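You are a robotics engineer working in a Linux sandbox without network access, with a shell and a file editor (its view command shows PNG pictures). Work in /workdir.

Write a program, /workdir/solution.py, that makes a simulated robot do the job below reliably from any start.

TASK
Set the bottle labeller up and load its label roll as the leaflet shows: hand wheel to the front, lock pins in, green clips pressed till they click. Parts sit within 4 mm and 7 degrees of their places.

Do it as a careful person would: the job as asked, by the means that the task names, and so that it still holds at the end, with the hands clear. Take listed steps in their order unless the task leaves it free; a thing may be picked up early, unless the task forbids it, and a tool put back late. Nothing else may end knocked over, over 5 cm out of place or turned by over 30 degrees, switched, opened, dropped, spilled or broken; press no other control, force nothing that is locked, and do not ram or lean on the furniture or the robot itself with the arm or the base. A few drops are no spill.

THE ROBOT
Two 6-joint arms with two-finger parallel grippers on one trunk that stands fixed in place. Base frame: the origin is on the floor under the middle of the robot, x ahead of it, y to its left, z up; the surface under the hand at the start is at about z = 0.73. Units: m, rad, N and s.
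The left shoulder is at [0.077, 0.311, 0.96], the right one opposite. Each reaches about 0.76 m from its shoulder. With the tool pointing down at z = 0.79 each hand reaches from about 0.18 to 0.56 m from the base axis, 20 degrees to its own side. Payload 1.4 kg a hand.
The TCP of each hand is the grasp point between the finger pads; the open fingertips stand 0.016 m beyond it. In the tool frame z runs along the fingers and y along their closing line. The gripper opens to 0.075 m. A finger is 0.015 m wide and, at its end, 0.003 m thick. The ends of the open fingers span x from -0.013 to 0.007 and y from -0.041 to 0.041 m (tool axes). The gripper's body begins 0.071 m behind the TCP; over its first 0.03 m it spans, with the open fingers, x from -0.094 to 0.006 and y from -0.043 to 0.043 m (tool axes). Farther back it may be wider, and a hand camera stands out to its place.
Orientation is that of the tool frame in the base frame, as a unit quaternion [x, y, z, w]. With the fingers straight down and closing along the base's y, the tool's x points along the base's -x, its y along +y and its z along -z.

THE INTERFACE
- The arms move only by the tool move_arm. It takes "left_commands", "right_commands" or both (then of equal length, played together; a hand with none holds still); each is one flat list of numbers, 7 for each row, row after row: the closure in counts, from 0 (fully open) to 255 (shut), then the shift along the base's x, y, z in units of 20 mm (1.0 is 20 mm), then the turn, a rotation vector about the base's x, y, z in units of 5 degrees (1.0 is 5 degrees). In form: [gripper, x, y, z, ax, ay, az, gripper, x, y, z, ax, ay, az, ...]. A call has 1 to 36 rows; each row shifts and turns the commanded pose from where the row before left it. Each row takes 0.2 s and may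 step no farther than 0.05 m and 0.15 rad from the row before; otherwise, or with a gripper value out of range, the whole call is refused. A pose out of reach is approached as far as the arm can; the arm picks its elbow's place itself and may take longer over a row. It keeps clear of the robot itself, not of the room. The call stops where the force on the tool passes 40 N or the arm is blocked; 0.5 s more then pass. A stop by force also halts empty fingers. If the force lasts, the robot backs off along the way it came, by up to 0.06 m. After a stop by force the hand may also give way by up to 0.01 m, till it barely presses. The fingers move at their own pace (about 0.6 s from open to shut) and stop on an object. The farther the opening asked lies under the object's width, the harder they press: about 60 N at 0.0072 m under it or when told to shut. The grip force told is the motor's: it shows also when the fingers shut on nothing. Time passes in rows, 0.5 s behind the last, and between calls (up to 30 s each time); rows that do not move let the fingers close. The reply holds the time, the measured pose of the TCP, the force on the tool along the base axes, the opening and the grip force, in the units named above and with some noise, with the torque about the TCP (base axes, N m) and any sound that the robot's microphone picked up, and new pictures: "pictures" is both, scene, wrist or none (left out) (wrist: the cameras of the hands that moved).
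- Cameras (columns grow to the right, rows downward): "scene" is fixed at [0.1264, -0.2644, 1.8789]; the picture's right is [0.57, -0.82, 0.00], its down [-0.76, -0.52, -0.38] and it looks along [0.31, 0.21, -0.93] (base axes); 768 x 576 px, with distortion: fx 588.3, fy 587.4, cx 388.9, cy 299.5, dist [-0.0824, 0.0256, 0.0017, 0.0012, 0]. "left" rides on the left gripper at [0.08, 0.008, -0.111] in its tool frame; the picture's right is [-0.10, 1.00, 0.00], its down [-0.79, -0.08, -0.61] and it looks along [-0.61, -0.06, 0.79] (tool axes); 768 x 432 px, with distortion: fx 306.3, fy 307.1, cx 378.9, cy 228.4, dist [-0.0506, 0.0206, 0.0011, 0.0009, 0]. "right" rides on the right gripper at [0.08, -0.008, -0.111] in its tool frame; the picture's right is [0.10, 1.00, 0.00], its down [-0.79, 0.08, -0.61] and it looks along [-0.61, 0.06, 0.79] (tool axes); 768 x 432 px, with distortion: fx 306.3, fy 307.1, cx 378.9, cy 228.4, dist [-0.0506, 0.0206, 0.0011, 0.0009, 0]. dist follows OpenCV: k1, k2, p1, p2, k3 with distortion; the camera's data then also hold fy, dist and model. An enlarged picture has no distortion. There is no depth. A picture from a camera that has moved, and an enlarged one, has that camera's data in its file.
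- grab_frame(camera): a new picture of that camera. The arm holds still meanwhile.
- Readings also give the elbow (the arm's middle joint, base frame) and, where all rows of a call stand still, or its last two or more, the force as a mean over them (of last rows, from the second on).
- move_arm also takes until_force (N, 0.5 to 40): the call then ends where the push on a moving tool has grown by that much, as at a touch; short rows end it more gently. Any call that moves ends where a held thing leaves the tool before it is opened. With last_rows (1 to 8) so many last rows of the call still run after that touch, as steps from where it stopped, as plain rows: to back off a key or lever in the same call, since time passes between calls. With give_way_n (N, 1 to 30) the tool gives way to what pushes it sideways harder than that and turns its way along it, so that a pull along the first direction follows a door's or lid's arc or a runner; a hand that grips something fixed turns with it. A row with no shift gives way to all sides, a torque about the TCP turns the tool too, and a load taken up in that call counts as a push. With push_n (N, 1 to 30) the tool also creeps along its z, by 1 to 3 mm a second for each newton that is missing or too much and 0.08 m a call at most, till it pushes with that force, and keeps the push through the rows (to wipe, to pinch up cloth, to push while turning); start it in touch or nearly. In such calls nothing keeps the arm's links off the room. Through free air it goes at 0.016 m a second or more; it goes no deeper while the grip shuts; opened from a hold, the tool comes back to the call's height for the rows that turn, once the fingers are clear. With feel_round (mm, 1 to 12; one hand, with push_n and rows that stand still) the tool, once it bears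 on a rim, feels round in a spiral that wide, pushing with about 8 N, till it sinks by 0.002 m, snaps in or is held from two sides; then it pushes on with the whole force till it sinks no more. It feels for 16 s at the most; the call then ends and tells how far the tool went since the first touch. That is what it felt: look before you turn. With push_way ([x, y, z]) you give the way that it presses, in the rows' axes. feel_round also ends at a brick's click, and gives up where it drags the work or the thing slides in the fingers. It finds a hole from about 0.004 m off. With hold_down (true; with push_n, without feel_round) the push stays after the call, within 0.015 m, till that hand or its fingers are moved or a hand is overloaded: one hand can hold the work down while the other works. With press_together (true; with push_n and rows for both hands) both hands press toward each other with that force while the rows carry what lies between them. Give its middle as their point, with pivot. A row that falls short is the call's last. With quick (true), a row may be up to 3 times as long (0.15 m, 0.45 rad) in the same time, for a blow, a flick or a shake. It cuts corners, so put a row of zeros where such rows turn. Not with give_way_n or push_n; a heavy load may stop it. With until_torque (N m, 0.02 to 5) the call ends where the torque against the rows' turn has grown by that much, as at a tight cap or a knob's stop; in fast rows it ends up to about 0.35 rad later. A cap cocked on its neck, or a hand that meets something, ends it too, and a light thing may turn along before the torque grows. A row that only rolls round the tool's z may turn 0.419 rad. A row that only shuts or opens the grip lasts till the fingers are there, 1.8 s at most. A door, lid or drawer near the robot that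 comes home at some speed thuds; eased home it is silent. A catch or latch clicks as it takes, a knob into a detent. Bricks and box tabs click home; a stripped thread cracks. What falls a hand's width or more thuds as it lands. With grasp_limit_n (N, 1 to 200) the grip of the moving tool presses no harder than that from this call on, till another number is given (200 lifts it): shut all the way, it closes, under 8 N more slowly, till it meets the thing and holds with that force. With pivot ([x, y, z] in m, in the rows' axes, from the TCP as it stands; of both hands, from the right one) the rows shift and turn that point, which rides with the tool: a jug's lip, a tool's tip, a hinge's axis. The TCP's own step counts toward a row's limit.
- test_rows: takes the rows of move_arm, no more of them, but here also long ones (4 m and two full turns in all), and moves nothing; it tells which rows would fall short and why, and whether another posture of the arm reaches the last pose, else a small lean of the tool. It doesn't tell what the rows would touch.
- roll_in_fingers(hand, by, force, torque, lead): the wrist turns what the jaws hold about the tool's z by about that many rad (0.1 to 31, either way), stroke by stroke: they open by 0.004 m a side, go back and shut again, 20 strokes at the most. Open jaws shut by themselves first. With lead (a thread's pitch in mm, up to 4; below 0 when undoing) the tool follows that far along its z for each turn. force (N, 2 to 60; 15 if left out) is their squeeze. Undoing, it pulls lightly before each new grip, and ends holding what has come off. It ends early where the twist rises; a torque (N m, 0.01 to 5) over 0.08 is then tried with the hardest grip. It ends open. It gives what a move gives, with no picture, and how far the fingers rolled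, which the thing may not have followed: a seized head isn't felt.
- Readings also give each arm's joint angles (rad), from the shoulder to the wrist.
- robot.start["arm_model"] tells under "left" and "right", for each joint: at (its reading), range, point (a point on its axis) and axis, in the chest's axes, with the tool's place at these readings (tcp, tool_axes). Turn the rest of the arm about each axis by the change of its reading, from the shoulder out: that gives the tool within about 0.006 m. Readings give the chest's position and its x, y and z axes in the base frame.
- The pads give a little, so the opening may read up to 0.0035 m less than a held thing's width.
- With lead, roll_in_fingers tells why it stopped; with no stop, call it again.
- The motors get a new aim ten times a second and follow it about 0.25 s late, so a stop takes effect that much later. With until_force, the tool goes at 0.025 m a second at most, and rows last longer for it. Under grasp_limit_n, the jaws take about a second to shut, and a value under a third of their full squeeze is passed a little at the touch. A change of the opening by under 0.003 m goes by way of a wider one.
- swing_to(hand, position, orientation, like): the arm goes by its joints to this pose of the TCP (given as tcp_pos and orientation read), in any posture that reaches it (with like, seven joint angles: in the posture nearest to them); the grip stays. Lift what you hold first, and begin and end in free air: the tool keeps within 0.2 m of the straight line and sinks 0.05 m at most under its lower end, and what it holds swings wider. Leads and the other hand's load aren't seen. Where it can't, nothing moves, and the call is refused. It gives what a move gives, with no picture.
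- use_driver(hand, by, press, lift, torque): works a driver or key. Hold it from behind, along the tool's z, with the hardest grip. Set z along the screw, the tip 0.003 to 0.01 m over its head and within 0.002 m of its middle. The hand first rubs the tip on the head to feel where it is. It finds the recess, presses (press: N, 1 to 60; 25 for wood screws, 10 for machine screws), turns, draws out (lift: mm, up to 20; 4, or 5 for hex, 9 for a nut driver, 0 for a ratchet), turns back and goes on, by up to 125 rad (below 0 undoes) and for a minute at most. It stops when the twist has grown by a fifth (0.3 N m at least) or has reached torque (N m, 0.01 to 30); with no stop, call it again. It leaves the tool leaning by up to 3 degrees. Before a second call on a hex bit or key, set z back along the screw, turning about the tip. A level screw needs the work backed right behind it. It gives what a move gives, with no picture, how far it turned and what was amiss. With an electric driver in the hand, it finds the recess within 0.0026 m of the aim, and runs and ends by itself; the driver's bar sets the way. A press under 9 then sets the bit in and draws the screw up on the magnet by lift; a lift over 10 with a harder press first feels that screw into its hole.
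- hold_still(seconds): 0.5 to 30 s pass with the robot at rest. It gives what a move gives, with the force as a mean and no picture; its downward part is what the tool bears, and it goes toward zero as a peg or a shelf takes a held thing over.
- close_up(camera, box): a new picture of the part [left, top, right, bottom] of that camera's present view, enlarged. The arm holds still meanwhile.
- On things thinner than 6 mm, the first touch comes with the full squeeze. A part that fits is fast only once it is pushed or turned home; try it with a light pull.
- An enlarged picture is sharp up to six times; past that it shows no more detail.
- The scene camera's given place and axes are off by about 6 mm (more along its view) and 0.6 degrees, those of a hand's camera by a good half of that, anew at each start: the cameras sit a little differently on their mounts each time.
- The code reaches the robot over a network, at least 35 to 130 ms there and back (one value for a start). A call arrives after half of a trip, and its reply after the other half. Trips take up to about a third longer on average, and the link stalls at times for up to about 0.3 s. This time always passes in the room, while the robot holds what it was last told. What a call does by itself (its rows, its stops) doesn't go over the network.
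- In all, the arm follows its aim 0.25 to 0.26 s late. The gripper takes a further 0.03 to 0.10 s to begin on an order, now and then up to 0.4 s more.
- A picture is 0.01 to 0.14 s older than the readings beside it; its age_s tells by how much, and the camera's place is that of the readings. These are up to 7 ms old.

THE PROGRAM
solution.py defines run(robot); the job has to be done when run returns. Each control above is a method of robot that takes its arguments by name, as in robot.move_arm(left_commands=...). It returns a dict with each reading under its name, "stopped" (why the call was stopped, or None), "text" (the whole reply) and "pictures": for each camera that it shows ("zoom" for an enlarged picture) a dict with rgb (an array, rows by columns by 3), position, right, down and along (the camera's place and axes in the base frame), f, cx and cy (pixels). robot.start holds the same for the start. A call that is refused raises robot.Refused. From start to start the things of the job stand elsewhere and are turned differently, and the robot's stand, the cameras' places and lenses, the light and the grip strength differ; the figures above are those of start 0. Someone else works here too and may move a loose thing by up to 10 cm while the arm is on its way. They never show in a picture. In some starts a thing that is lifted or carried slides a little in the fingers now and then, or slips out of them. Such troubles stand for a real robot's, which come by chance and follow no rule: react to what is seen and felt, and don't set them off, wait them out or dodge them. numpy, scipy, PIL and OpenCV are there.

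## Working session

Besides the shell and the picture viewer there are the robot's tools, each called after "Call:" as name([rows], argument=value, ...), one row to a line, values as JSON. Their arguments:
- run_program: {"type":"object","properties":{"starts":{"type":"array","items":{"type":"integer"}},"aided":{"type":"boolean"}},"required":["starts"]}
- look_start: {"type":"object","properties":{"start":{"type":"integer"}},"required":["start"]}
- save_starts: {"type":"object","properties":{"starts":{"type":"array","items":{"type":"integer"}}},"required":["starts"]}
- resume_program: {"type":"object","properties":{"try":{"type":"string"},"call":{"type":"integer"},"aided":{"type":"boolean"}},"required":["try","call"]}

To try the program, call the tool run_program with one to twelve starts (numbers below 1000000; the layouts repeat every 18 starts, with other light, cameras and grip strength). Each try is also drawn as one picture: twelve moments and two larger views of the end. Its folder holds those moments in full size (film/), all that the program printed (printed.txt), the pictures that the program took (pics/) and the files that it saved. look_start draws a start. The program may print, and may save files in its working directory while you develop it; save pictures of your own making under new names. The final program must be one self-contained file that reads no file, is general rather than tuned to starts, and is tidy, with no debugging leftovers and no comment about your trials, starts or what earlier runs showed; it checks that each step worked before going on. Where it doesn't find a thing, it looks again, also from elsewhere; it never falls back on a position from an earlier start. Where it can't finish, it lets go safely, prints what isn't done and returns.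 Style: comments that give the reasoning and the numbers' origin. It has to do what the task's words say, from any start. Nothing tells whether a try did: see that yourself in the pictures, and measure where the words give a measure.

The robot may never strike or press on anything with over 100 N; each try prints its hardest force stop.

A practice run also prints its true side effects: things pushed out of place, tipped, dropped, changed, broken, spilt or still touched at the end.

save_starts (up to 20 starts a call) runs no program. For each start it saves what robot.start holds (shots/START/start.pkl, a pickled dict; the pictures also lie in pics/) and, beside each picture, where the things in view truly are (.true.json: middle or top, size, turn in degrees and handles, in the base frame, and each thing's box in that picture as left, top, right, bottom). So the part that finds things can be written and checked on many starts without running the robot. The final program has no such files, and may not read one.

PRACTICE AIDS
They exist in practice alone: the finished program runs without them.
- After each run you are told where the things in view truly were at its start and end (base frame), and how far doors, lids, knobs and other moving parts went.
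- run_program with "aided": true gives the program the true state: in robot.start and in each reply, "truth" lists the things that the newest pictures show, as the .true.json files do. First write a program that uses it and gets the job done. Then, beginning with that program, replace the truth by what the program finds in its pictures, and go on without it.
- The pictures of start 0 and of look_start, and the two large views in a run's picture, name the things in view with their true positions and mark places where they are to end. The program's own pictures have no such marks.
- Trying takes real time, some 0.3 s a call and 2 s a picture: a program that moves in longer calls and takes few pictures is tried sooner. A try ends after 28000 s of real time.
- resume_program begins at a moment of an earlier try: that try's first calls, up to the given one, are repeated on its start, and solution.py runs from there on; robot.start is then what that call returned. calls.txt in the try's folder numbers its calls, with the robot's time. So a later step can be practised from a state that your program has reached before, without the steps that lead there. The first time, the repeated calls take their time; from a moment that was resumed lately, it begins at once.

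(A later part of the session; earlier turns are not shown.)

```bash
cd /workdir; cat src/50_arm.py; cat src/30_parts.py
```

```text
# ---------------------------------------------------------------------------------------------
# Arms: kinematics, and moves that allow for the joints' friction
# ---------------------------------------------------------------------------------------------

class Chain:
    """Kinematics from the robot's arm model, for many postures at once."""
    JOINTS = [0, 1, 3, 4, 5, 6]     # the model's third joint is fixed
    LEVER = np.array([1, 1, 1, 0.2, 0.2, 0.2])      # m a radian: weighs turns against shifts
    MIDDLE = np.array([0, 0.4, 1.7, 0.9, 1.6, 0])   # a posture with the hand over the table
    # With a straighter elbow the tool strays centimetres from its readings; from EASY on it keeps to them.
    STRAIGHTEST, EASY = 0.65, 1.15
    # The robot won't bring a hand near its own crossbar or shoulder. These balls (x, y, z in the tool's frame
    # and radius) and the sizes in `clearance` match what test_rows tells to 5 mm.
    BALLS = np.array([(-44, 0, -240, 49), (-44, 0, -166, 49), (-44, 0, -120, 89), (-44, 0, -70, 89),
                      (74, 0, -115, 47)]) * MM

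    def __init__(self, model, tcp):
        self.at, self.limits, point, axis = (np.array(model[key], float)[self.JOINTS]
                                             for key in ('at', 'range', 'point', 'axis'))
        self.limits[2, 0] = self.STRAIGHTEST
        self.point = point + np.array(tcp) - model['tcp']
        self.axis = unit(axis)
        self.cross = np.array([skew(a) for a in self.axis])
        self.tool = pose(tcp, Rotation.from_matrix(np.transpose(model['tool_axes'])).as_matrix())

    def forward(self, q):
        """Tool poses and Jacobians."""
        turn = (np.asarray(q) - self.at)[..., None, None]
        links = np.zeros((*turn.shape[:-2], 4, 4))
        links[..., :3, :3] = np.eye(3) + np.sin(turn) * self.cross + (1 - np.cos(turn)) * (self.cross @ self.cross)
        links[..., :3, 3] = self.point - (links[..., :3, :3] @ self.point[..., None])[..., 0]
        links[..., 3, 3] = 1
        for k in range(1, 6):
            links[..., k, :, :] = links[..., k - 1, :, :] @ links[..., k, :, :]
        T = links[..., 5, :, :] @ self.tool
        axes = (links[..., :3, :3] @ self.axis[..., None])[..., 0]
        points = (links[..., :3, :3] @ self.point[..., None])[..., 0] + links[..., :3, 3]
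        J = np.concatenate([np.cross(axes, T[..., None, :3, 3] - points), axes], -1)
        return T, J.swapaxes(-1, -2)

    def clearance(self, T):
        """Between the hand and the robot's body."""
        balls = self.BALLS[:, :3] @ T[..., :3, :3].swapaxes(-1, -2) + T[..., None, :3, 3]
        crossbar = np.linalg.norm(np.maximum(np.abs(balls - 0.818 * EZ) - (0.146, 0.394, 0.011), 0), axis=-1)
        shoulder = np.linalg.norm(balls - self.point[0] - 0.058 * EZ, axis=-1) - 0.049
        return (np.minimum(crossbar, shoulder) - self.BALLS[:, 3]).min(-1)

    def inverse(self, T, seed=None):
        """Postures for tool poses, and the room that each has within its limits (-1: out of reach).
        A centimetre to the robot's body counts like 0.06 rad to a joint's limit."""
        shape, T = np.shape(T)[:-2], np.reshape(T, (-1, 4, 4))
        q = np.broadcast_to(self.MIDDLE if seed is None else seed, (len(T), 6)).copy()
        if seed is None:
            out = T[:, :3, 3] - self.point[0]
            q[:, 0] = self.axis[0, 2] * np.arctan2(out[:, 1], out[:, 0])
        miss, live = np.zeros_like(q), np.arange(len(T))
        for _ in range(30):
            F, J = self.forward(q[live])
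            R = T[live, :3, :3] @ F[:, :3, :3].swapaxes(1, 2)
            sine = (R - R.swapaxes(1, 2))[:, [2, 0, 1], [1, 2, 0]]
            angle = np.arctan2(np.linalg.norm(sine, axis=1), np.einsum('nii->n', R) - 1)
            miss[live] = np.hstack([T[live, :3, 3] - F[:, :3, 3], unit(sine) * angle[:, None]]) * self.LEVER
            J = J * self.LEVER[:, None]
            step = np.linalg.solve(J.swapaxes(1, 2) @ J + 1e-5 * np.eye(6), J.swapaxes(1, 2) @ miss[live, :, None])[..., 0]
            step *= np.minimum(1, 0.5 / np.abs(step).max(1, keepdims=True, initial=1e-9))
            before = q[live]
            q[live] = np.clip(before + step, *self.limits.T)
            live = live[np.abs(q[live] - before).max(1) > 1e-4]
            if not len(live):
                break
        room = np.minimum(np.minimum(q - self.limits[:, 0], self.limits[:, 1] - q).min(1), 6 * self.clearance(T))
        return q.reshape(*shape, 6), np.where(np.abs(miss).max(1) < 3e-4, room, -1).reshape(shape)


class Arm:
    """A joint is a soft spring with dry friction: it stays put until its aim is a dead band away, and then
    trails the aim by that much. Slow ramps make it jump, but short kicks move it by a few mrad."""
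    BAND = np.array([8, 28, 14, 26, 18, 15]) * 1e-3         # rad, measured in slow moves to and fro
    KICK = np.array([13, 45, 27, 39, 31, 26]) * 1e-3        # rad; one row of this just starts a joint
    SCATTER = np.array([1, 3, 3.5, 3, 1.5, 2]) * 1e-3       # rad, of the step that a kick gives
    STIFFNESS = np.array([80, 80, 80, 10, 10, 10])          # N m a radian, measured by pressing on the table
    SUBSETS = (np.arange(1, 64)[:, None] >> np.arange(6)) % 2
    SHAKE = np.array([(1, 0, 0, 0, -1, 1), (0, 0.3, -0.5, 1, 0, 0), (-1, 0, 0, 0, 1, -1), (0, -0.3, 0.5, -1, 0, 0),
                      (1, 0, 0, 0, -1, -1), (0, 0.3, -0.5, 1, 0, 0), (-1, 0, 0, 0, 1, 1), (0, -0.3, 0.5, -1, 0, 0)])
    SPAN = 0.0752       # m between the open fingers

    def __init__(self, robot, side):
        self.robot, self.side = robot, side
        self.chain = Chain(robot.start['arm_model'][side], robot.start[side + '_tcp_pos'])
        self.closure = 0
        self.snaps = 0                  # how many the microphone has picked up
        self.read(robot.start)
        self.aim = self.q.copy()
        self.sag = np.zeros(6)          # aim less angle in the middle of the dead band
        self.kick = self.KICK.copy()

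    def read(self, reply):
        """The angles come in steps of 1 mrad; the TCP's reading, in 0.1 mm, refines them."""
        self.reply = reply
        q = np.array(reply[self.side + '_joint angles'])[Chain.JOINTS]
        T, J = self.chain.forward(q)
        miss = reply[self.side + '_tcp_pos'] - T[:3, 3]
        self.q = q + J[:3].T @ np.linalg.solve(J[:3] @ J[:3].T + 0.05 * np.eye(3), miss)
        self.T, self.J = self.chain.forward(self.q)
        self.gap = reply[self.side + '_finger_gap']

    def call(self, control, **arguments):
        reply = getattr(self.robot, control)(**arguments)
        self.snaps += 'snap' in str(reply.get('heard'))
        return reply

    def play(self, aims):
        """Send the joints through these aims, one a row, or more rows where a step is too long."""
        path = [self.aim]
        for aim in aims:
            aim = np.clip(aim, *(self.chain.limits + (0.01, -0.01)).T)
            speed = self.chain.forward(np.linspace(path[-1], aim, 9))[1] @ (aim - path[-1])
            count = int(np.max(np.linalg.norm(speed.reshape(-1, 2, 3), axis=2) / (0.045, 0.14))) + 1
            path += list(np.linspace(path[-1], aim, count + 1)[1:])
        poses = self.chain.forward(path)[0]
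        rows = [[self.closure, *difference(b, a) / np.repeat([20 * MM, 5 * DEG], 3)] for a, b in zip(poses, poses[1:])]
        self.aim = path[-1]
        for first in range(0, len(rows), 36):
            commands = {self.side + '_commands': np.ravel(rows[first:first + 36]).tolist()}
            self.read(self.call('move_arm', **commands, pictures='none'))
            if self.reply['stopped'] or 'out of reach' in self.reply['text']:
                self.start_afresh()
                return False
        return True

    def start_afresh(self):
        """A stop sets the robot's aim back to the arm. A pose out of reach leaves it at an unknown place
        nearby, and as rows are relative, all later aims would be off: so it is set outright."""
        self.aim, self.sag = self.q.copy(), np.zeros(6)
        if not self.reply['stopped']:
            with suppress(self.robot.Refused):
                self.read(self.call('swing_to', hand=self.side, position=self.T[:3, 3].tolist(),
                                    orientation=Rotation.from_matrix(self.T[:3, :3]).as_quat().tolist(),
                                    like=np.insert(self.aim, 2, 0).tolist()))

    def follow(self, postures):
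        """Through free air, one posture a row. Each aim leads by the dead band, and ends in its middle."""
        path = np.vstack([self.q, postures])
        lead = self.BAND * np.clip(np.diff(path, axis=0) / (0.05 * self.BAND), -1, 1)
        last = path[-1] + self.sag
        if not self.play([*(path[1:] + self.sag + lead), last + lead[-1], last]):
            raise Mishap('the %s arm was stopped on its way' % self.side)
        swept = np.abs(path[-1] - path[max(len(path) - 5, 0)]) > self.BAND
        self.sag += 0.5 * swept * np.clip(path[-1] - self.q, -self.BAND, self.BAND)

    def settle(self, target, tolerance, tries=12):
        """Kick the joints until the tool's pose is within the tolerance (a covariance) of that posture's.
        Each time only those joints are kicked that promise more than their scatter spoils."""
        sag, kick, idle = self.sag.copy(), self.kick.copy(), 0
        for _ in range(tries):
            miss = target - self.q
            H = self.J.T @ np.linalg.solve(tolerance, self.J)
            if miss @ H @ miss < 1:
                return True
            blocks = H * self.SUBSETS[:, None] * self.SUBSETS[:, :, None] + np.eye(6)
            steps = np.linalg.solve(blocks, (self.SUBSETS * (H @ miss))[..., None])[..., 0]
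            costs = ((miss - steps) @ H * (miss - steps)).sum(1) + self.SUBSETS @ (self.SCATTER ** 2 * np.diag(H))
            step = steps[costs.argmin()]
            step *= min(1, 8 * MM / np.linalg.norm(self.J[:3] @ step), 0.04 / np.abs(step).max())
            side, before = np.sign(step), self.q
            self.play([before + self.sag + side * self.kick + step, before + self.sag + step])
            # What a joint fell short by moves that edge of its dead band.
            gone = side * (self.q - before)
            short = np.where(gone < 0.0007, np.maximum(np.abs(step), 0.15 * self.BAND), np.abs(step) - gone)
            short = 0.3 * np.abs(side) * np.clip(short, -0.7 * self.BAND, 0.7 * self.BAND)
            self.sag = np.clip(self.sag + side * short, sag - self.BAND, sag + self.BAND)
            self.kick = np.clip(self.kick + short, 0.7 * self.KICK, 1.5 * self.KICK)
            idle = idle + 1 if (target - self.q) @ H @ (target - self.q) > 0.9 * miss @ H @ miss else 0
            if idle == 5:
                break
        self.sag, self.kick = sag, kick         # something may be in the way, so these kicks taught nothing
        self.relax()
        return False

    def shove(self, postures, force, point, shake=1.0):
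        """Through the postures while a point that rides with the tool pushes with this force. The joints
        shake by so many dead bands, which lets chamfers and walls guide the tool."""
        push = self.J.T @ np.r_[force, np.cross(point - self.T[:3, 3], force)] / self.STIFFNESS
        lead = self.BAND * np.clip((postures[-1] - self.q + push) / (0.3 * self.BAND), -1, 1) * (1, 1, 1, 0.5, 0.5, 0.5)
        aims = [q + self.sag + lead + push * min((k + 1) / 3, 1)
                + shake * self.BAND * self.SHAKE[k % len(self.SHAKE)] for k, q in enumerate(postures)]
        return self.play([*aims, postures[-1] + self.sag + lead + push])

    def relax(self, rows=1):
        self.play([self.q + self.sag] * rows)

    def open_to(self, gap, rows=3):
        self.closure = float(np.clip(255 * (1 - gap / self.SPAN), 0, 255))
        self.play([self.aim] * rows)

# ---------------------------------------------------------------------------------------------
# The kit. Sizes are in mm, measured in close views. Every part has the frame that it will have in
# the labeller: x to the back, y to the left, z up, with the origin in its middle.
# ---------------------------------------------------------------------------------------------

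YELLOW, BLUE, RED, ORANGE, GREEN, BLACK, TEAL, WHITE = range(1, 9)
# Hue and its tolerance, range of saturation, range of brightness. The wood is yellow too, but paler.
COLOURS = {YELLOW: ((43, 9), (0.66, 1), (0.2, 9)), BLUE: ((216, 20), (0.33, 1), (0.1, 9)),
           RED: ((3, 10), (0.6, 1), (0.1, 9)), ORANGE: ((20, 8), (0.68, 1), (0.2, 9)),
           GREEN: ((118, 19), (0.35, 1), (0.2, 9)), BLACK: ((0, 180), (0, 0.5), (0, 0.42)),
           TEAL: ((152, 28), (0.16, 1), (0.08, 9)), WHITE: ((0, 180), (0, 0.5), (0.75, 9))}

DECK = 10                       # top of the base plate
SOCKET_X, SOCKET_Y, SOCKET_TOP = 56, -95, 24
SHAFTS, SHAFT_Z, SHAFT_END, SHAFT_RADIUS = (118.3, 35.2), 85.2, -49.4, 12       # left and right
WALL, PIN_X = 28, -36           # the face that the reels lie against; the holes in the shafts
PLATE_TOP = DECK + 55
# The notches of a side plate, from left to right: place, width, depth.
PEEL_NOTCH, BLACK_NOTCH, KEY_NOTCH, ORANGE_NOTCH = (45, 5.1, 20), (12, 9, 18), (-8, 6.6, 7), (-28, 9, 18)
AXLE = 4
PEEL_EAR = -5.5                 # the lower edge of the peel plate's ears


def base_shape():
    shape = Shape().box((-84.7, 84.7), (-169.8, 169.8), (0, DECK - 0.7))       # bevels hide the true edges
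    shape.box((WALL + 0.2, 37.3), (9.4, 154.5), (DECK, 104.4))
    for y in SHAFTS:
        shape.lathe([(SHAFT_END, 9), (SHAFT_END + 4, SHAFT_RADIUS), (WALL, SHAFT_RADIUS)], (0, y, SHAFT_Z))
        shape.ring(np.array([PIN_X, y, SHAFT_Z + SHAFT_RADIUS - 0.4]), 2, 4.1, (1, 0), (1, 0))
    for x in (-SOCKET_X, SOCKET_X):
        shape.socket((x, SOCKET_Y), (8.7, 121.2), 3.8, (DECK, SOCKET_TOP - 0.3))
    label = [(-77.7, 30.1, DECK), (-62, 30.1, DECK), (-62, 130, DECK), (-77.7, 130, DECK)]
    for a, b in zip(label, label[1:] + label[:1]):
        shape.line(a, b, EZ, EZ)
    return shape


PLATE_HOLDERS, PEEL_HOLDER = ((59.8, -35.2), (117.8, -35.2)), (-59.7, 71.9)
DISC_HOLDERS, PIN_STANDS = ((-105.2, 50.6), (-25.3, 50.6)), ((84.7, 74.8), (84.7, 19.8))


def roller_board_shape():
    shape = Shape().box((-150, 150), (-105, 105), (0, 8))
    for place in PLATE_HOLDERS:
        shape.socket(place, (10.8, 123.4), 3, (8, 16))
    shape.socket(PEEL_HOLDER, (104.8, 4.8), 3.5, (8, 16))
    for x in (-89.6, -21.4):
        for y in (7.4, -62):
            shape.block((x - 5, x + 5), (y - 18, y + 18), (8, 14))          # a roller's cradle and its horns
            for side in (-1, 1):
                shape.block((x - 5, x + 5), (y + side * 13, y + side * 18), (8, 22))
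    return shape


def reel_board_shape():
    shape = Shape().box((-150, 150), (-105, 105), (0, 8))
    for place in DISC_HOLDERS:
        shape.socket(place, (10, 54.7), 3.4, (8, 20))
    for x, y in PIN_STANDS:
        shape.lathe([(8, 7.6), (35.5, 7.6)], (x, y, 0), axis=2)
    for x, half, rails in ((-82.6, 24.3, (-77.5, -31.2)), (48.3, 30, (-72.1, -37.8))):
        for y in rails:
            shape.box((x - half, x + half), (y - 2.4, y + 2.4), (8, 13))
    return shape


def plate_shape():
    outline = [(-60, -27.5), (60, -27.5), (60, 27.5)]
    for y, width, depth in (PEEL_NOTCH, BLACK_NOTCH, KEY_NOTCH, ORANGE_NOTCH):
        outline += [(y + side * width / 2, 27.5 - low * depth) for side, low in ((1, 0), (1, 1), (-1, 1), (-1, 0))]
    outline.append((-60, 27.5))
    shape = Shape().prism(outline, 0, (-4, 4))
    for (left, top), (right, _) in zip(outline[2::2], outline[3::2]):
        shape.block((-4, 4), (right, left), (-27.5, top))
    return shape


def peel_shape():
    half = [(18, 68), (PEEL_EAR, 68), (PEEL_EAR, 51.2), (-18, 51.2)]
    shape = Shape().prism(half + [(z, -x) for z, x in half[::-1]], 1, (-2, 2))
    return shape.block((-51.2, 51.2), (-2, 2), (-18, 18)).block((-68, 68), (-2, 2), (PEEL_EAR, 18))


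def clip_shape():
    """A bar with two skirts; a seam shows where they meet."""
    half = [(7.4, 7.4), (-7.5, 7.4), (-7.5, 4.5), (-0.5, 4.5)]
    shape = Shape().prism(half + [(z, -x) for z, x in half[::-1]], 1, (-32, 32), GREEN)
    for side in (-1, 1):
        shape.line((side * 7.4, -32, -0.5), (side * 7.4, 32, -0.5), side * EX, side * EX)
        shape.block((side * 4.5, side * 7.4), (-32, 32), (-7.5, 7.4))
    return shape.block((-7.4, 7.4), (-32, 32), (-0.5, 7.4))


def mirrored(half):
    return [(-x, radius) for x, radius in half[::-1]] + half


def roller_shape(colour, front, back):
    collar = [(47, 7), (50.2, 7), (50.2, AXLE)]
    shape = Shape().lathe([(-47, 13.9), (47, 13.9)], colour=colour).lathe(collar + [(back, AXLE)])
    return shape.lathe(front + mirrored(collar)[:3])


def reel_shape(half, bores, colour=0):
    shape = Shape().lathe(mirrored(half), colour=colour)
    for side in (-1, 1):
        for radius in bores:
            shape.ring(EX * side * half[-1][0], 0, radius, (side, 0), (side, 0))
    return shape


def finger_shape(gap):
    """The fingers, in the tool frame, and the gripper's body behind them."""
    shape = Shape()
    # Cuts across a finger: z, x of its front and back, y of its inside and of its outside in front and behind.
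    cuts = [(16, 6, -5.6, 0, 2.6, 2.6), (-10.2, 6.3, -27.9, 0.56, 7.1, 7.1), (-53.3, 6.7, -64.1, 3.1, 24.4, 13.6)]
    for side in (-1, 1):
        rings = [np.array([(x, side * (gap / 2 + y), z)
                           for x, y in ((front, inner), (front, outer), (back, behind), (back, inner))])
                 for z, front, back, inner, outer, behind in cuts]
        for near, far in zip(rings, rings[1:]):
            normals = side * unit(np.cross(np.roll(far, -1, axis=0) - far, near - far))
            normals *= np.sign(normals[0] @ EX)
            for k in range(4):
                shape.line(near[k], far[k], normals[k], normals[k - 1])
                if near is rings[0]:
                    shape.line(near[k], near[(k + 1) % 4], normals[k], EZ)
            shape.solid(np.vstack([near, far]))
    return shape.block((-94, 7), (-gap / 2 - 24, gap / 2 + 24), (-101, cuts[-1][0]))


class Kind:
    """A kind of part. The fingers always close along its y."""

    def __init__(self, name, shape, width, holds, faces, clearance, colour=0, axis=None, reversible=True, lift=15,
                 ups=(EZ,), lays=None, mistakes=(), count=1, tints=None):
        self.name, self.shape, self.colour, self.count = name, shape, colour, count
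        self.tints = {colour: 0.5} if tints is None else tints      # the least share of each colour in its face
        self.width = width * MM                 # between the fingers
        self.holds = np.array(holds) * MM       # where the pads may lie when it is upright, the best place first
        self.faces = np.array(faces) * MM       # how far fingertips may reach when it isn't: spans of x, y and z
        self.clearance = clearance * MM         # on each side, between the open fingers and the part
        self.lift = lift * MM                   # straight up, to be out of its holder
        self.axis = axis                        # of a round part
        self.reversible = reversible            # the same after half a turn about z
        self.ups = ups                          # with which sides up it is looked for
        self.lays = ups if lays is None else lays       # and with which it may be laid down
        self.mistakes = [pose(rotation=rot(turn * DEG)) for turn in mistakes]       # turns that are hard to see

    def rest(self, up, yaw):
        """Its pose on a level floor at the origin."""
        return pose(-(self.shape.corners @ up).min() * EZ, rot(EZ * yaw * DEG) @ turn_between(up, EZ))

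    def rests(self):
        """All that look different, 15 degrees apart."""
        return [self.rest(up, yaw) for up in self.ups
                for yaw in range(0, 15 if up is self.axis else 180 if self.reversible and up is EZ else 360, 15)]


def round_face(x, z):
    return [((-x, x), (0, 0), (-z, z))]


PLATE = Kind('side plate', plate_shape(), 31, [(0, -8, 23.5)], [((-3.3, 3.3), (-8, -8), (11, 27))], 3, reversible=False,
             ups=(EZ, EX, -EX), mistakes=(180 * EZ, 180 * EX, 180 * EY), count=2, tints={})
BLACK_ROLLER = Kind('black roller', roller_shape(BLACK, [(-65.5, AXLE)], 65.5), 28,
                    [(x, 0, z) for z in (1.5, 5) for x in (0, -14, 14)], round_face(10, 9), 6, BLACK, EX)
ORANGE_ROLLER = Kind('orange roller', roller_shape(ORANGE, [(-79.5, 20.3), (-67.3, 20.3), (-67.3, AXLE)], 65.5), 28,
                     [(x, 0, z) for z in (1.5, 5) for x in (-8, 6, -20)], round_face(10, 9), 6, ORANGE, EX,
                     reversible=False, mistakes=(180 * EZ,))
PEEL = Kind('peel plate', peel_shape(), 4, [(0, 0, 10)], [], 8, ups=(EZ, EY), lays=(), mistakes=(180 * EY,),
            tints={WHITE: 0.3})
CLIP = Kind('green clip', clip_shape(), 64, [(0, 0, 9.5), (0, 0, 11)],
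            [((-6.7, 6.7), (0, 0), (low, 6.7)) for low in (-6.7, -0.8)], 3, GREEN,
            lays=(EZ, EX), mistakes=(90 * EY, 180 * EY, 270 * EY), count=2)
DISC = Kind('guide disc', reel_shape([(3.7, 34)], [12.6], YELLOW), 68, [(-3.5, 0, 0)], round_face(3, 9), 3.5, YELLOW, EX,
            lift=18, ups=(EZ, EX), lays=(EX,), count=2)
ROLL = Kind('label roll', reel_shape([(19.8, 28.1)], [12.6, 15.1]), 56, [(-6, 0, 0)], round_face(6, 7), 8, TEAL, EX,
            ups=(EZ, EX), tints={TEAL: 0.05, WHITE: 0.12})
SPOOL = Kind('spool', reel_shape([(24, 16.2), (24, 20), (27.6, 20)], [12.6], BLUE), 32, [(-4, 0, 0), (-4, 0, 4.5)],
             round_face(19, 7), 7, BLUE, EX, ups=(EZ, EX))
PIN = Kind('lock pin', Shape().lathe([(-4.3, 6.3), (29.4, 6.3)], axis=2, colour=RED).lathe([(-28, 3), (-4.3, 3)], axis=2),
           13, [(-1.5, 0, 22)], [((-5.3, 5.3), (0, 0), (8, 22))], 9, RED, EZ, reversible=False, lift=32, ups=(EX,), count=2)
KINDS = ORANGE_ROLLER, SPOOL, CLIP, DISC, PIN, BLACK_ROLLER, ROLL, PLATE, PEEL      # the easiest to see first

# The boards, each with the parts that stand in its holders.
BOARD = 8       # thickness
BOARDS = ((roller_board_shape(), [*((PLATE, (*place, BOARD + 27.5)) for place in PLATE_HOLDERS),
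                                  (PEEL, (*PEEL_HOLDER, BOARD + 18))]),
          (reel_board_shape(), [*((DISC, (*place, BOARD + 34)) for place in DISC_HOLDERS),
                                *((PIN, (*place, 40)) for place in PIN_STANDS)]))
```

```bash
cd /workdir; cat src/10_geom.py src/20_shape.py; cat dev/aid.py dev/full.py dev/drop.py dev/lib.py dev/t1.py dev/stat.py dev/show.sh
```

```text
from contextlib import suppress
from functools import cached_property, lru_cache, reduce
from itertools import product

import numpy as np
import cv2
from scipy.linalg import block_diag
from scipy.optimize import least_squares
from scipy.spatial import ConvexHull
from scipy.spatial.transform import Rotation

MM = 0.001
DEG = np.pi / 180
EX, EY, EZ = np.eye(3)


class Mishap(Exception):
    """A step didn't turn out as it should."""


# ---------------------------------------------------------------------------------------------
# Poses (4 x 4 matrices)
# ---------------------------------------------------------------------------------------------

def unit(v):
    v = np.asarray(v, float)
    return v / np.maximum(np.linalg.norm(v, axis=-1, keepdims=True), 1e-12)


def rot(vector):
    return cv2.Rodrigues(np.asarray(vector, float))[0]


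def rotvec(matrix):
    return Rotation.from_matrix(matrix).as_rotvec()


def pose(position=(0, 0, 0), rotation=None):
    T = np.eye(4)
    T[:3, 3] = position
    if rotation is not None:
        T[:3, :3] = rotation
    return T


def inv(T):
    return pose(-T[:3, :3].T @ T[:3, 3], T[:3, :3].T)


def apply(T, points):
    return np.asarray(points, float) @ T[:3, :3].T + T[:3, 3]


def shifted(T, by):
    return pose(T[:3, 3] + by, T[:3, :3])


def twist(delta, pivot):
    """The motion that turns by delta[3:] about the pivot and shifts by delta[:3]."""
    R = rot(delta[3:])
    return pose(pivot + delta[:3] - R @ pivot, R)


def difference(T, start):
    """Shift and turn, in the outer frame, that lead from start to T."""
    return np.r_[T[:3, 3] - start[:3, 3], rotvec(T[:3, :3] @ start[:3, :3].T)]


def moved(T, delta):
    return twist(delta, T[:3, 3]) @ T


def skew(v):
    return np.array([[0, -v[2], v[1]], [v[2], 0, -v[0]], [-v[1], v[0], 0.0]])


def turn_between(a, b):
    """The smallest rotation that takes direction a to direction b."""
    axis = np.cross(a, b)
    sine = np.linalg.norm(axis)
    return rot((axis / sine if sine > 1e-9 else EY) * np.arctan2(sine, np.dot(a, b)))


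def spread(shift_mm, turn_deg, axes=None):
    """Covariance of a pose from standard deviations along and about the given axes."""
    sigma = np.r_[np.broadcast_to(shift_mm, 3) * MM, np.broadcast_to(turn_deg, 3) * DEG]
    B = np.kron(np.eye(2), np.eye(3) if axes is None else axes)
    return B @ np.diag(sigma ** 2) @ B.T


# ---------------------------------------------------------------------------------------------
# Shapes: the edges that a camera sees of a thing, and convex solids that hide and obstruct
# ---------------------------------------------------------------------------------------------

class Shape:
    """Built in millimetres, stored in metres."""
    STEP = 1.0      # mm between edge samples

    def __init__(self):
        self.edges = np.zeros((0, 13))      # point, tangent, both face normals, colour
        self.mantles = np.zeros((0, 9))     # point on the axis, axis, radius, slope, colour
        self.solids = []                    # planes (normal, offset), centre, bounding radius
        self.corners = np.zeros((0, 3))

    def _add(self, points, tangent, normal1, normal2, colour):
        columns = [np.broadcast_to(c, points.shape) for c in (tangent, normal1, normal2)]
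        rows = np.column_stack([points * MM, *columns, np.full(len(points), colour)])
        self.edges = np.vstack([self.edges, rows])

    def _fractions(self, length):
        count = max(int(length / self.STEP + 0.37), 1)
        return (np.arange(count)[:, None] + 0.5) / count

    def line(self, a, b, normal1, normal2, colour=0):
        a, b = np.array(a, float), np.array(b, float)
        points = a + (b - a) * self._fractions(np.linalg.norm(b - a))
        self._add(points, unit(b - a), normal1, normal2, colour)
        return self

    def solid(self, corners):
        corners = np.array(corners, float) * MM
        planes = np.unique(ConvexHull(corners).equations.round(7), axis=0)
        centre = (corners.min(0) + corners.max(0)) / 2
        self.solids.append((planes, centre, np.linalg.norm(corners - centre, axis=1).max()))
        self.corners = np.vstack([self.corners, corners])
        self.half = np.ptp(self.corners, axis=0) / 2
        self.middle = self.corners.min(0) + self.half
        return self

    def block(self, *spans):
        return self.solid([(x, y, z) for x in spans[0] for y in spans[1] for z in spans[2]])

    def prism(self, outline, axis, span, colour=0, hollow=False):
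        """The edges of an anticlockwise outline, in the two axes after `axis`, drawn out over span."""
        u, v, w = np.roll(np.eye(3), -axis - 1, axis=0)
        corners = np.array([a * u + b * v for a, b in outline])
        following = np.roll(corners, -1, axis=0)
        normals = unit(np.cross(following - corners, w)) * (-1 if hollow else 1)
        for a, b, normal, before in zip(corners, following, normals, np.roll(normals, 1, axis=0)):
            self.line(a + span[0] * w, b + span[0] * w, normal, w if hollow else -w, colour)
            self.line(a + span[1] * w, b + span[1] * w, normal, w, colour)
            self.line(a + span[0] * w, a + span[1] * w, normal, before, colour)
        return self

    def box(self, x, y, z, colour=0):
        self.prism([(x[0], y[0]), (x[1], y[0]), (x[1], y[1]), (x[0], y[1])], 2, z, colour)
        return self.block(x, y, z)

    def socket(self, centre, inner, wall, z, colour=0):
        """A rectangular frame that stands on a plate."""
        def outline(half):
            return np.array(centre) + half * np.array([(-1, -1), (1, -1), (1, 1), (-1, 1)])
        inside, outside = outline(np.array(inner) / 2), outline(np.array(inner) / 2 + wall)
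        self.prism(outside, 2, z, colour).prism(inside, 2, z, colour, hollow=True)
        for k in (0, 2):
            self.block((outside[k, 0], inside[k, 0]), outside[::2, 1], z)
            self.block(outside[::2, 0], (outside[k, 1], inside[k, 1]), z)
        return self

    def ring(self, centre, axis, radius, slant1, slant2, colour=0):
        """A circular edge; the slants are its faces' normals as (axial, radial)."""
        u, v, w = np.roll(np.eye(3), -axis - 1, axis=0)
        phi = 2 * np.pi * self._fractions(2 * np.pi * radius)
        out = np.cos(phi) * u + np.sin(phi) * v
        self._add(centre + radius * out, np.cross(w, out), slant1[0] * w + slant1[1] * out,
                  slant2[0] * w + slant2[1] * out, colour)
        return self

    def lathe(self, profile, centre=(0, 0, 0), axis=0, colour=0):
        """A turned body from its profile of (position along the axis, radius)."""
        u, v, w = np.roll(np.eye(3), -axis - 1, axis=0)
        profile = np.array([(profile[0][0], 0), *profile, (profile[-1][0], 0)], float)
        slants = unit(np.diff(profile, axis=0))[:, ::-1] * (-1, 1)
        for (at, radius), before, after in zip(profile[1:-1], slants, slants[1:]):
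            self.ring(centre + at * w, axis, radius, before, after, colour)
        phi = np.arange(16)[:, None] * np.pi / 8
        for a, b in zip(profile[1:-1], profile[2:-1]):
            if b[0] > a[0]:
                at, radius = (a + (b - a) * self._fractions(b[0] - a[0])).T
                rest = np.tile([(b[1] - a[1]) / (b[0] - a[0]), colour], (len(at), 1))
                rows = [(centre + at[:, None] * w) * MM, np.tile(w, (len(at), 1)), radius * MM, rest]
                self.mantles = np.vstack([self.mantles, np.column_stack(rows)])
                self.solid(np.vstack([centre + s * w + r * (np.cos(phi) * u + np.sin(phi) * v)
                                      for s, r in (a, b)]))
        return self

    def samples(self, eye):
        """Edge samples as seen from the eye: point, tangent, outward direction where the edge is an
        outline (else zero), colour, and whether any of its faces is turned to the eye."""
        point, tangent, n1, n2 = np.split(self.edges[:, :12], 4, axis=1)
        front1, front2 = (((eye - point) * n).sum(1) > 0 for n in (n1, n2))
        parts = [(point, tangent, unit(n1 + n2) * (front1 != front2)[:, None], self.edges[:, 12],
                  front1 | front2)]
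        middle, axis, (radius, slope, colour) = self.mantles[:, :3], self.mantles[:, 3:6], self.mantles[:, 6:].T
        along = ((eye - middle) * axis).sum(1)
        across = eye - middle - along[:, None] * axis
        cos = (radius + slope * along) / np.maximum(np.linalg.norm(across, axis=1), 1e-9)
        sin = np.sqrt(np.maximum(1 - cos ** 2, 0))
        for side in (-1, 1):
            out = cos[:, None] * unit(across) + side * sin[:, None] * np.cross(axis, unit(across))
            parts.append((middle + radius[:, None] * out, unit(axis + slope[:, None] * out), out, colour,
                          np.abs(cos) < 1))
        return [np.concatenate(column) for column in zip(*parts)]

    def hides(self, points, eye, margin):
        """Which points lie behind the solids, grown by the margin?"""
        hidden = np.zeros(len(points), bool)
        ray = points - eye
        length2 = (ray * ray).sum(1)
        for planes, centre, radius in self.solids:
            nearest = np.clip(ray @ (centre - eye) / length2, 0, 1)[:, None] * ray + eye - centre
            near = np.flatnonzero(((nearest * nearest).sum(1) < (radius + abs(margin)) ** 2) & ~hidden)
            if len(near):
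                start = planes[:, :3] @ eye + planes[:, 3] - margin
                rate = ray[near] @ planes[:, :3].T + 1e-12
                cross = -start / rate
                enter = np.where(rate < 0, cross, 0).max(1)
                hidden[near] = np.maximum(enter, 0) < np.minimum(np.where(rate > 0, cross, 1).min(1), 1)
        return hidden

    @cached_property
    def filling(self):
        """Points spread through the solids."""
        points = self.middle + self.half * np.random.default_rng(0).uniform(-1, 1, (600, 3))
        return points[self.distance(points) < -0.5 * MM]

    def distance(self, points):
        """How far each point is from the solids; near corners a little less than the truth."""
        return reduce(np.minimum, ((planes[:, :3] @ points.T + planes[:, 3:]).max(0) for planes, _, _ in self.solids))



# ===== dev aids =====
import pickle,sys,os,time,json,re
np.set_printoptions(precision=1,suppress=True,linewidth=220)
LOG=[]
def note(*a):
    if not LOG: LOG.append(open('log.txt','w'))
    print(*[f'{x:.2f}' if isinstance(x,(float,np.floating)) else x for x in a],flush=True,file=LOG[0])
NAMES={'side plate':PLATE,'white peel plate':PEEL,'black roller':BLACK_ROLLER,'orange drive roller':ORANGE_ROLLER,'yellow guide disc':DISC,'label roll':ROLL,'blue take-up spool':SPOOL,'red lock pin':PIN,'green axle clip':CLIP}
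def true_bench(s):
    L=json.load(open('/workdir/dev/truth.json'))[str(s%18)]; b=Bench()
    for n,T in L:
        T=np.array(T)
        if n=='labeller base': b.base=Body(base_shape(),T)
        elif 'board' in n: b.boards.append(Body(roller_board_shape() if n=='roller board' else reel_board_shape(),T))
        else: b.things.append(Thing(NAMES[n],T))
    return b
SNAP=[0]
def snap(view,bodies,bench,tag=''):
    p=view.pictures[-1]; img=(255*(p.rgb[:,:,::-1]/255.)**(1/1.3)).astype(np.uint8)
    v=View(view.pictures,view.camera,view.riders[:1])
    for B,O,col,vv in ((bench.landmarks(),[t for t in bench.things if not any(t.shape is b.shape and np.linalg.norm(t.T[:3,3]-b.T[:3,3])<.015 for b in bodies)]+bodies,(255,128,0),v),(bodies,bench.landmarks(),(0,255,255),v),([view.riders[0].at(view.camera@view.riders[0].T)],bodies,(255,0,255),View(view.pictures,view.camera)))[:3 if view.riders else 2]:
        try: m=vv._marks(p,B,np.eye(4),O,5,3000)
        except Exception: continue
        for u in m.pixel: cv2.circle(img,tuple(np.round(u*16).astype(int)),11,col,-1,cv2.LINE_AA,4)
    SNAP[0]+=1; cv2.imwrite(f's{SNAP[0]:03d}.jpg',img,[1,92]); note('  snap',SNAP[0])
    pickle.dump(([dict(rgb=q.rgb,focal=q.focal,centre=q.centre,dist=q.dist) for q in view.pictures],view.camera,[(b.T,) for b in bodies],[r.T for r in view.riders],[(t.kind.name,t.T,t.fitted) for t in bench.things],bench.base.T,view.riders[0].shape.half[1] if view.riders else None,[k.name for k in KINDS if bodies and k.shape is bodies[0].shape]),open(f's{SNAP[0]:03d}.pkl','wb')) if KEEP else None
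KEEP=False
class Counted:
    def __init__(s,r,n=0): s.r=r; s.n=n; s.start=r.start; s.Refused=r.Refused; s.t=0
    def __getattr__(s,k):
        f=getattr(s.r,k)
        def g(**a):
            s.n+=1; r=f(**a); s.t=r.get('t',s.t)
            if r.get('truth'): s.truth=r['truth']
            if r.get('stopped'): note('STOPPED',r['stopped'])
            if r.get('heard'): note('HEARD',repr(r['heard']))
            return r
        return g
def check(hand,T,kind):
    L=[np.array(t['centre']) for t in getattr(hand.robot,'truth',[]) if NAMES.get(t['name']) is kind]
    c=apply(T,kind.shape.middle*(kind is not PIN))
    if L: note('   truth-est',(min(L,key=lambda p:np.linalg.norm(p-c))-c)*1e3,'elbow %.2f'%hand.q[2])
def start_no(): return int(os.getcwd().split('start')[-1].split('_')[0])
class Pk(pickle.Pickler):
    def persistent_id(s,o):
        if isinstance(o,Counted): return ('robot',0)
        if isinstance(o,Kind): return ('kind',KINDS.index(o))
        if isinstance(o,Shape):
            L=[k.shape for k in KINDS]+[b[0] for b in BOARDS]
            return ('shape',[i for i,x in enumerate(L) if x is o][0]) if any(x is o for x in L) else ('base',0)
        if isinstance(o,type) and o.__name__ in ('Job','Hand','Bench','Body','Thing','Chain','Drift'): return ('class',o.__name__)
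        if isinstance(o,dict) and 'text' in o: return ('reply',0)
def checkpoint(name,job):
    robot=job.hands[0].robot; name=name.replace(' ','_'); note('== checkpoint',name,'call',robot.n,'t',robot.t,'cpu %.0f'%time.process_time(),time.strftime('%H:%M:%S'))
    Pk(open(f'cp_{robot.n}.pkl','wb')).dump(job)
def restore(run,n,robot):
    robot=Counted(robot,n)
    class U(pickle.Unpickler):
        def persistent_load(s,p):
            k,i=p
            return {'robot':lambda:robot,'kind':lambda:KINDS[i],'shape':lambda:([k.shape for k in KINDS]+[b[0] for b in BOARDS])[i],'base':base_shape,'class':lambda:globals()[i],'reply':lambda:robot.start}[k]()
    return U(open(f'/workdir/runs/{run}/cp_{n}.pkl','rb')).load()
def guarded(f):
    def g(robot):
        try: f(robot)
        except Exception:
            import traceback; note(traceback.format_exc()); print('CRASH')
    return g
def is_true(thing):
    if 'start' not in os.getcwd(): return ''
    d=min(np.linalg.norm(t.T[:3,3]-thing.T[:3,3]) for t in true_bench(start_no()).things if t.kind is thing.kind)
    return 'TRUE' if d<.03 else 'FALSE? %.0f'%(d*1e3)
def profiled(f):
    def g(robot):
        import cProfile
        p=cProfile.Profile(time.process_time); p.enable()
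        try: f(robot)
        finally: p.disable(); p.dump_stats('prof.out')
    return g
@guarded
@profiled
def run(robot):
    Job(Counted(robot)).run()
DROPS={}
_follow=Hand.follow; _run=Fitting.run
def follow(self,postures):
    cut=getattr(self,'cut',None)
    if cut is not None and self.held:
        self.cut=None; n=max(int(cut*len(postures)),1); _follow(self,postures[:n]); note('DROPPING',self.held.kind.name,'at',self.T[:3,3]/MM)
        w=self.held.kind.width; c=self.closure
        self.closure=255*max(1-(w+10*MM)/self.SPAN,0); Arm.play(self,[self.aim]*5); self.closure=c; self.play([self.aim]*5)
        note('NOT DROPPED'); return _follow(self,postures[n-1:])
    return _follow(self,postures)
def frun(self):
    if self.seat.name in DROPS: self.hand.cut=DROPS.pop(self.seat.name)
    return _run(self)
Hand.follow=follow; Fitting.run=frun
def assemble(self,first):
    steps=seats(self.bench.base.T); rng=np.random.default_rng(start_no()+SEED)
    for k in PICK(start_no()): DROPS[steps[k].name]=rng.uniform(.05,1)
    skip=set()
    for k,seat in enumerate(steps[first:],first):
        if k in skip: continue
        if not self.attempt(seat.name,lambda: self.fill(seat)):
            note('FAILED',seat.name); print('FAILED',seat.name); self.attempt('leaving',self.leave)
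            if k<2: skip|={2,3,4,5,6}
            if k==7: skip|={10}
        checkpoint('p_'+seat.name,self)
Job.assemble=assemble; Job.TRIES=6
SEED=0
PICK=lambda s:[(1,5,7,11),(2,6,8,12),(0,3,9,10)][s%3]
@guarded
def run(robot):
    Job(Counted(robot)).run()
import glob,os,pickle,json,sys
_G=globals()
for f in sorted(glob.glob('/workdir/src/[0-9]*.py')):
    exec(compile(open(f).read(),f,'exec'),_G)
np.set_printoptions(precision=2,suppress=True,linewidth=200)
from tile import tile
def draw(view,bodies,others=(),k=0,scale=1,img=None,col=(0,255,255),gain=1.3):
    p=view.pictures[k]
    if img is None:
        img=(255*(p.rgb[:,:,::-1]/255.)**(1/gain)).astype(np.uint8)
        img=cv2.resize(img,None,fx=scale,fy=scale,interpolation=cv2.INTER_CUBIC)
    m=view._marks(p,bodies,np.eye(4),others,3,3000)
    for u in m.pixel:
        cv2.circle(img,tuple(np.round(((u+.5)*scale-.5)*16).astype(int)),10,col,-1,cv2.LINE_AA,4)
    return img
def loadpic(path):
    d=json.load(open(path[:-4]+'.json')); d['rgb']=cv2.imread(path)[:,:,::-1]; return Picture(d)
exec(open('/workdir/dev/aid.py').read())
QUIET=[True]
def note(*a):
    if not QUIET[0]: print(*[f'{x:.2f}' if isinstance(x,(float,np.floating)) else x for x in a])
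def snap(*a,**k): pass
from lib import *
class R: pass
for s in map(int,sys.argv[1:]):
    r=R(); r.start=pickle.load(open(f'../shots/{s}/start.pkl','rb')); j=Job(r); tb=true_bench(s); b=j.bench; b.base,b.boards,b.things=tb.base,tb.boards,tb.things
    out=[]; t=time.time()
    for k,seat in enumerate(seats(b.base.T)):
        t0=time.time(); h,th,pl=j.route(seat)
        if pl is not seat:
            out.append('[shift %s %s %.0f %.0fs]'%(h.side,pl.goal[:3,3],np.degrees(rotvec(pl.goal[:3,:3])[2]),time.time()-t0)); th.T=pl.goal; h,th,pl=j.route(seat)
        j.busy=h
        c,T,G=plan(h,th,seat)
        out.append('%s:%s'%(h.side[0]+seat.name.split()[-1][:2],'%.1f/%d'%(c,round(np.degrees(np.arctan2(G[0,2],-G[2,2]))))))
        th.T=seat.goal; th.fitted=True
    print(s,' '.join(out),'%.0fs'%(time.time()-t),flush=True)
import sys,glob,re,collections
rows=[]
for d in sorted(sum((glob.glob(f'/workdir/runs/{r}_start*') for r in sys.argv[1:]),[])):
    try: L=open(d+'/log.txt').read().split('\n')
    except OSError: continue
    out=[]; n=0; m=0
    for l in L:
        if l.startswith('seen '): n+=1
        if l.startswith('MISHAP'): m+=1
        if l.startswith('== checkpoint p_'): out.append('%d%s'%(n,'!'*min(m,3))); n=m=0
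    print(d.split('/')[-1].ljust(14),' '.join(o.ljust(4) for o in out), '| left over',n,m if n or m else '')
#!/bin/bash
# show.sh run [grep-out-pattern|]
grep -v -E "^(held|bearings|  snap|fingers|   truth|close in|sight|$2\$)" /workdir/runs/$1/log.txt | sed -e 's/  */ /g; s/\[ /[/g'
```

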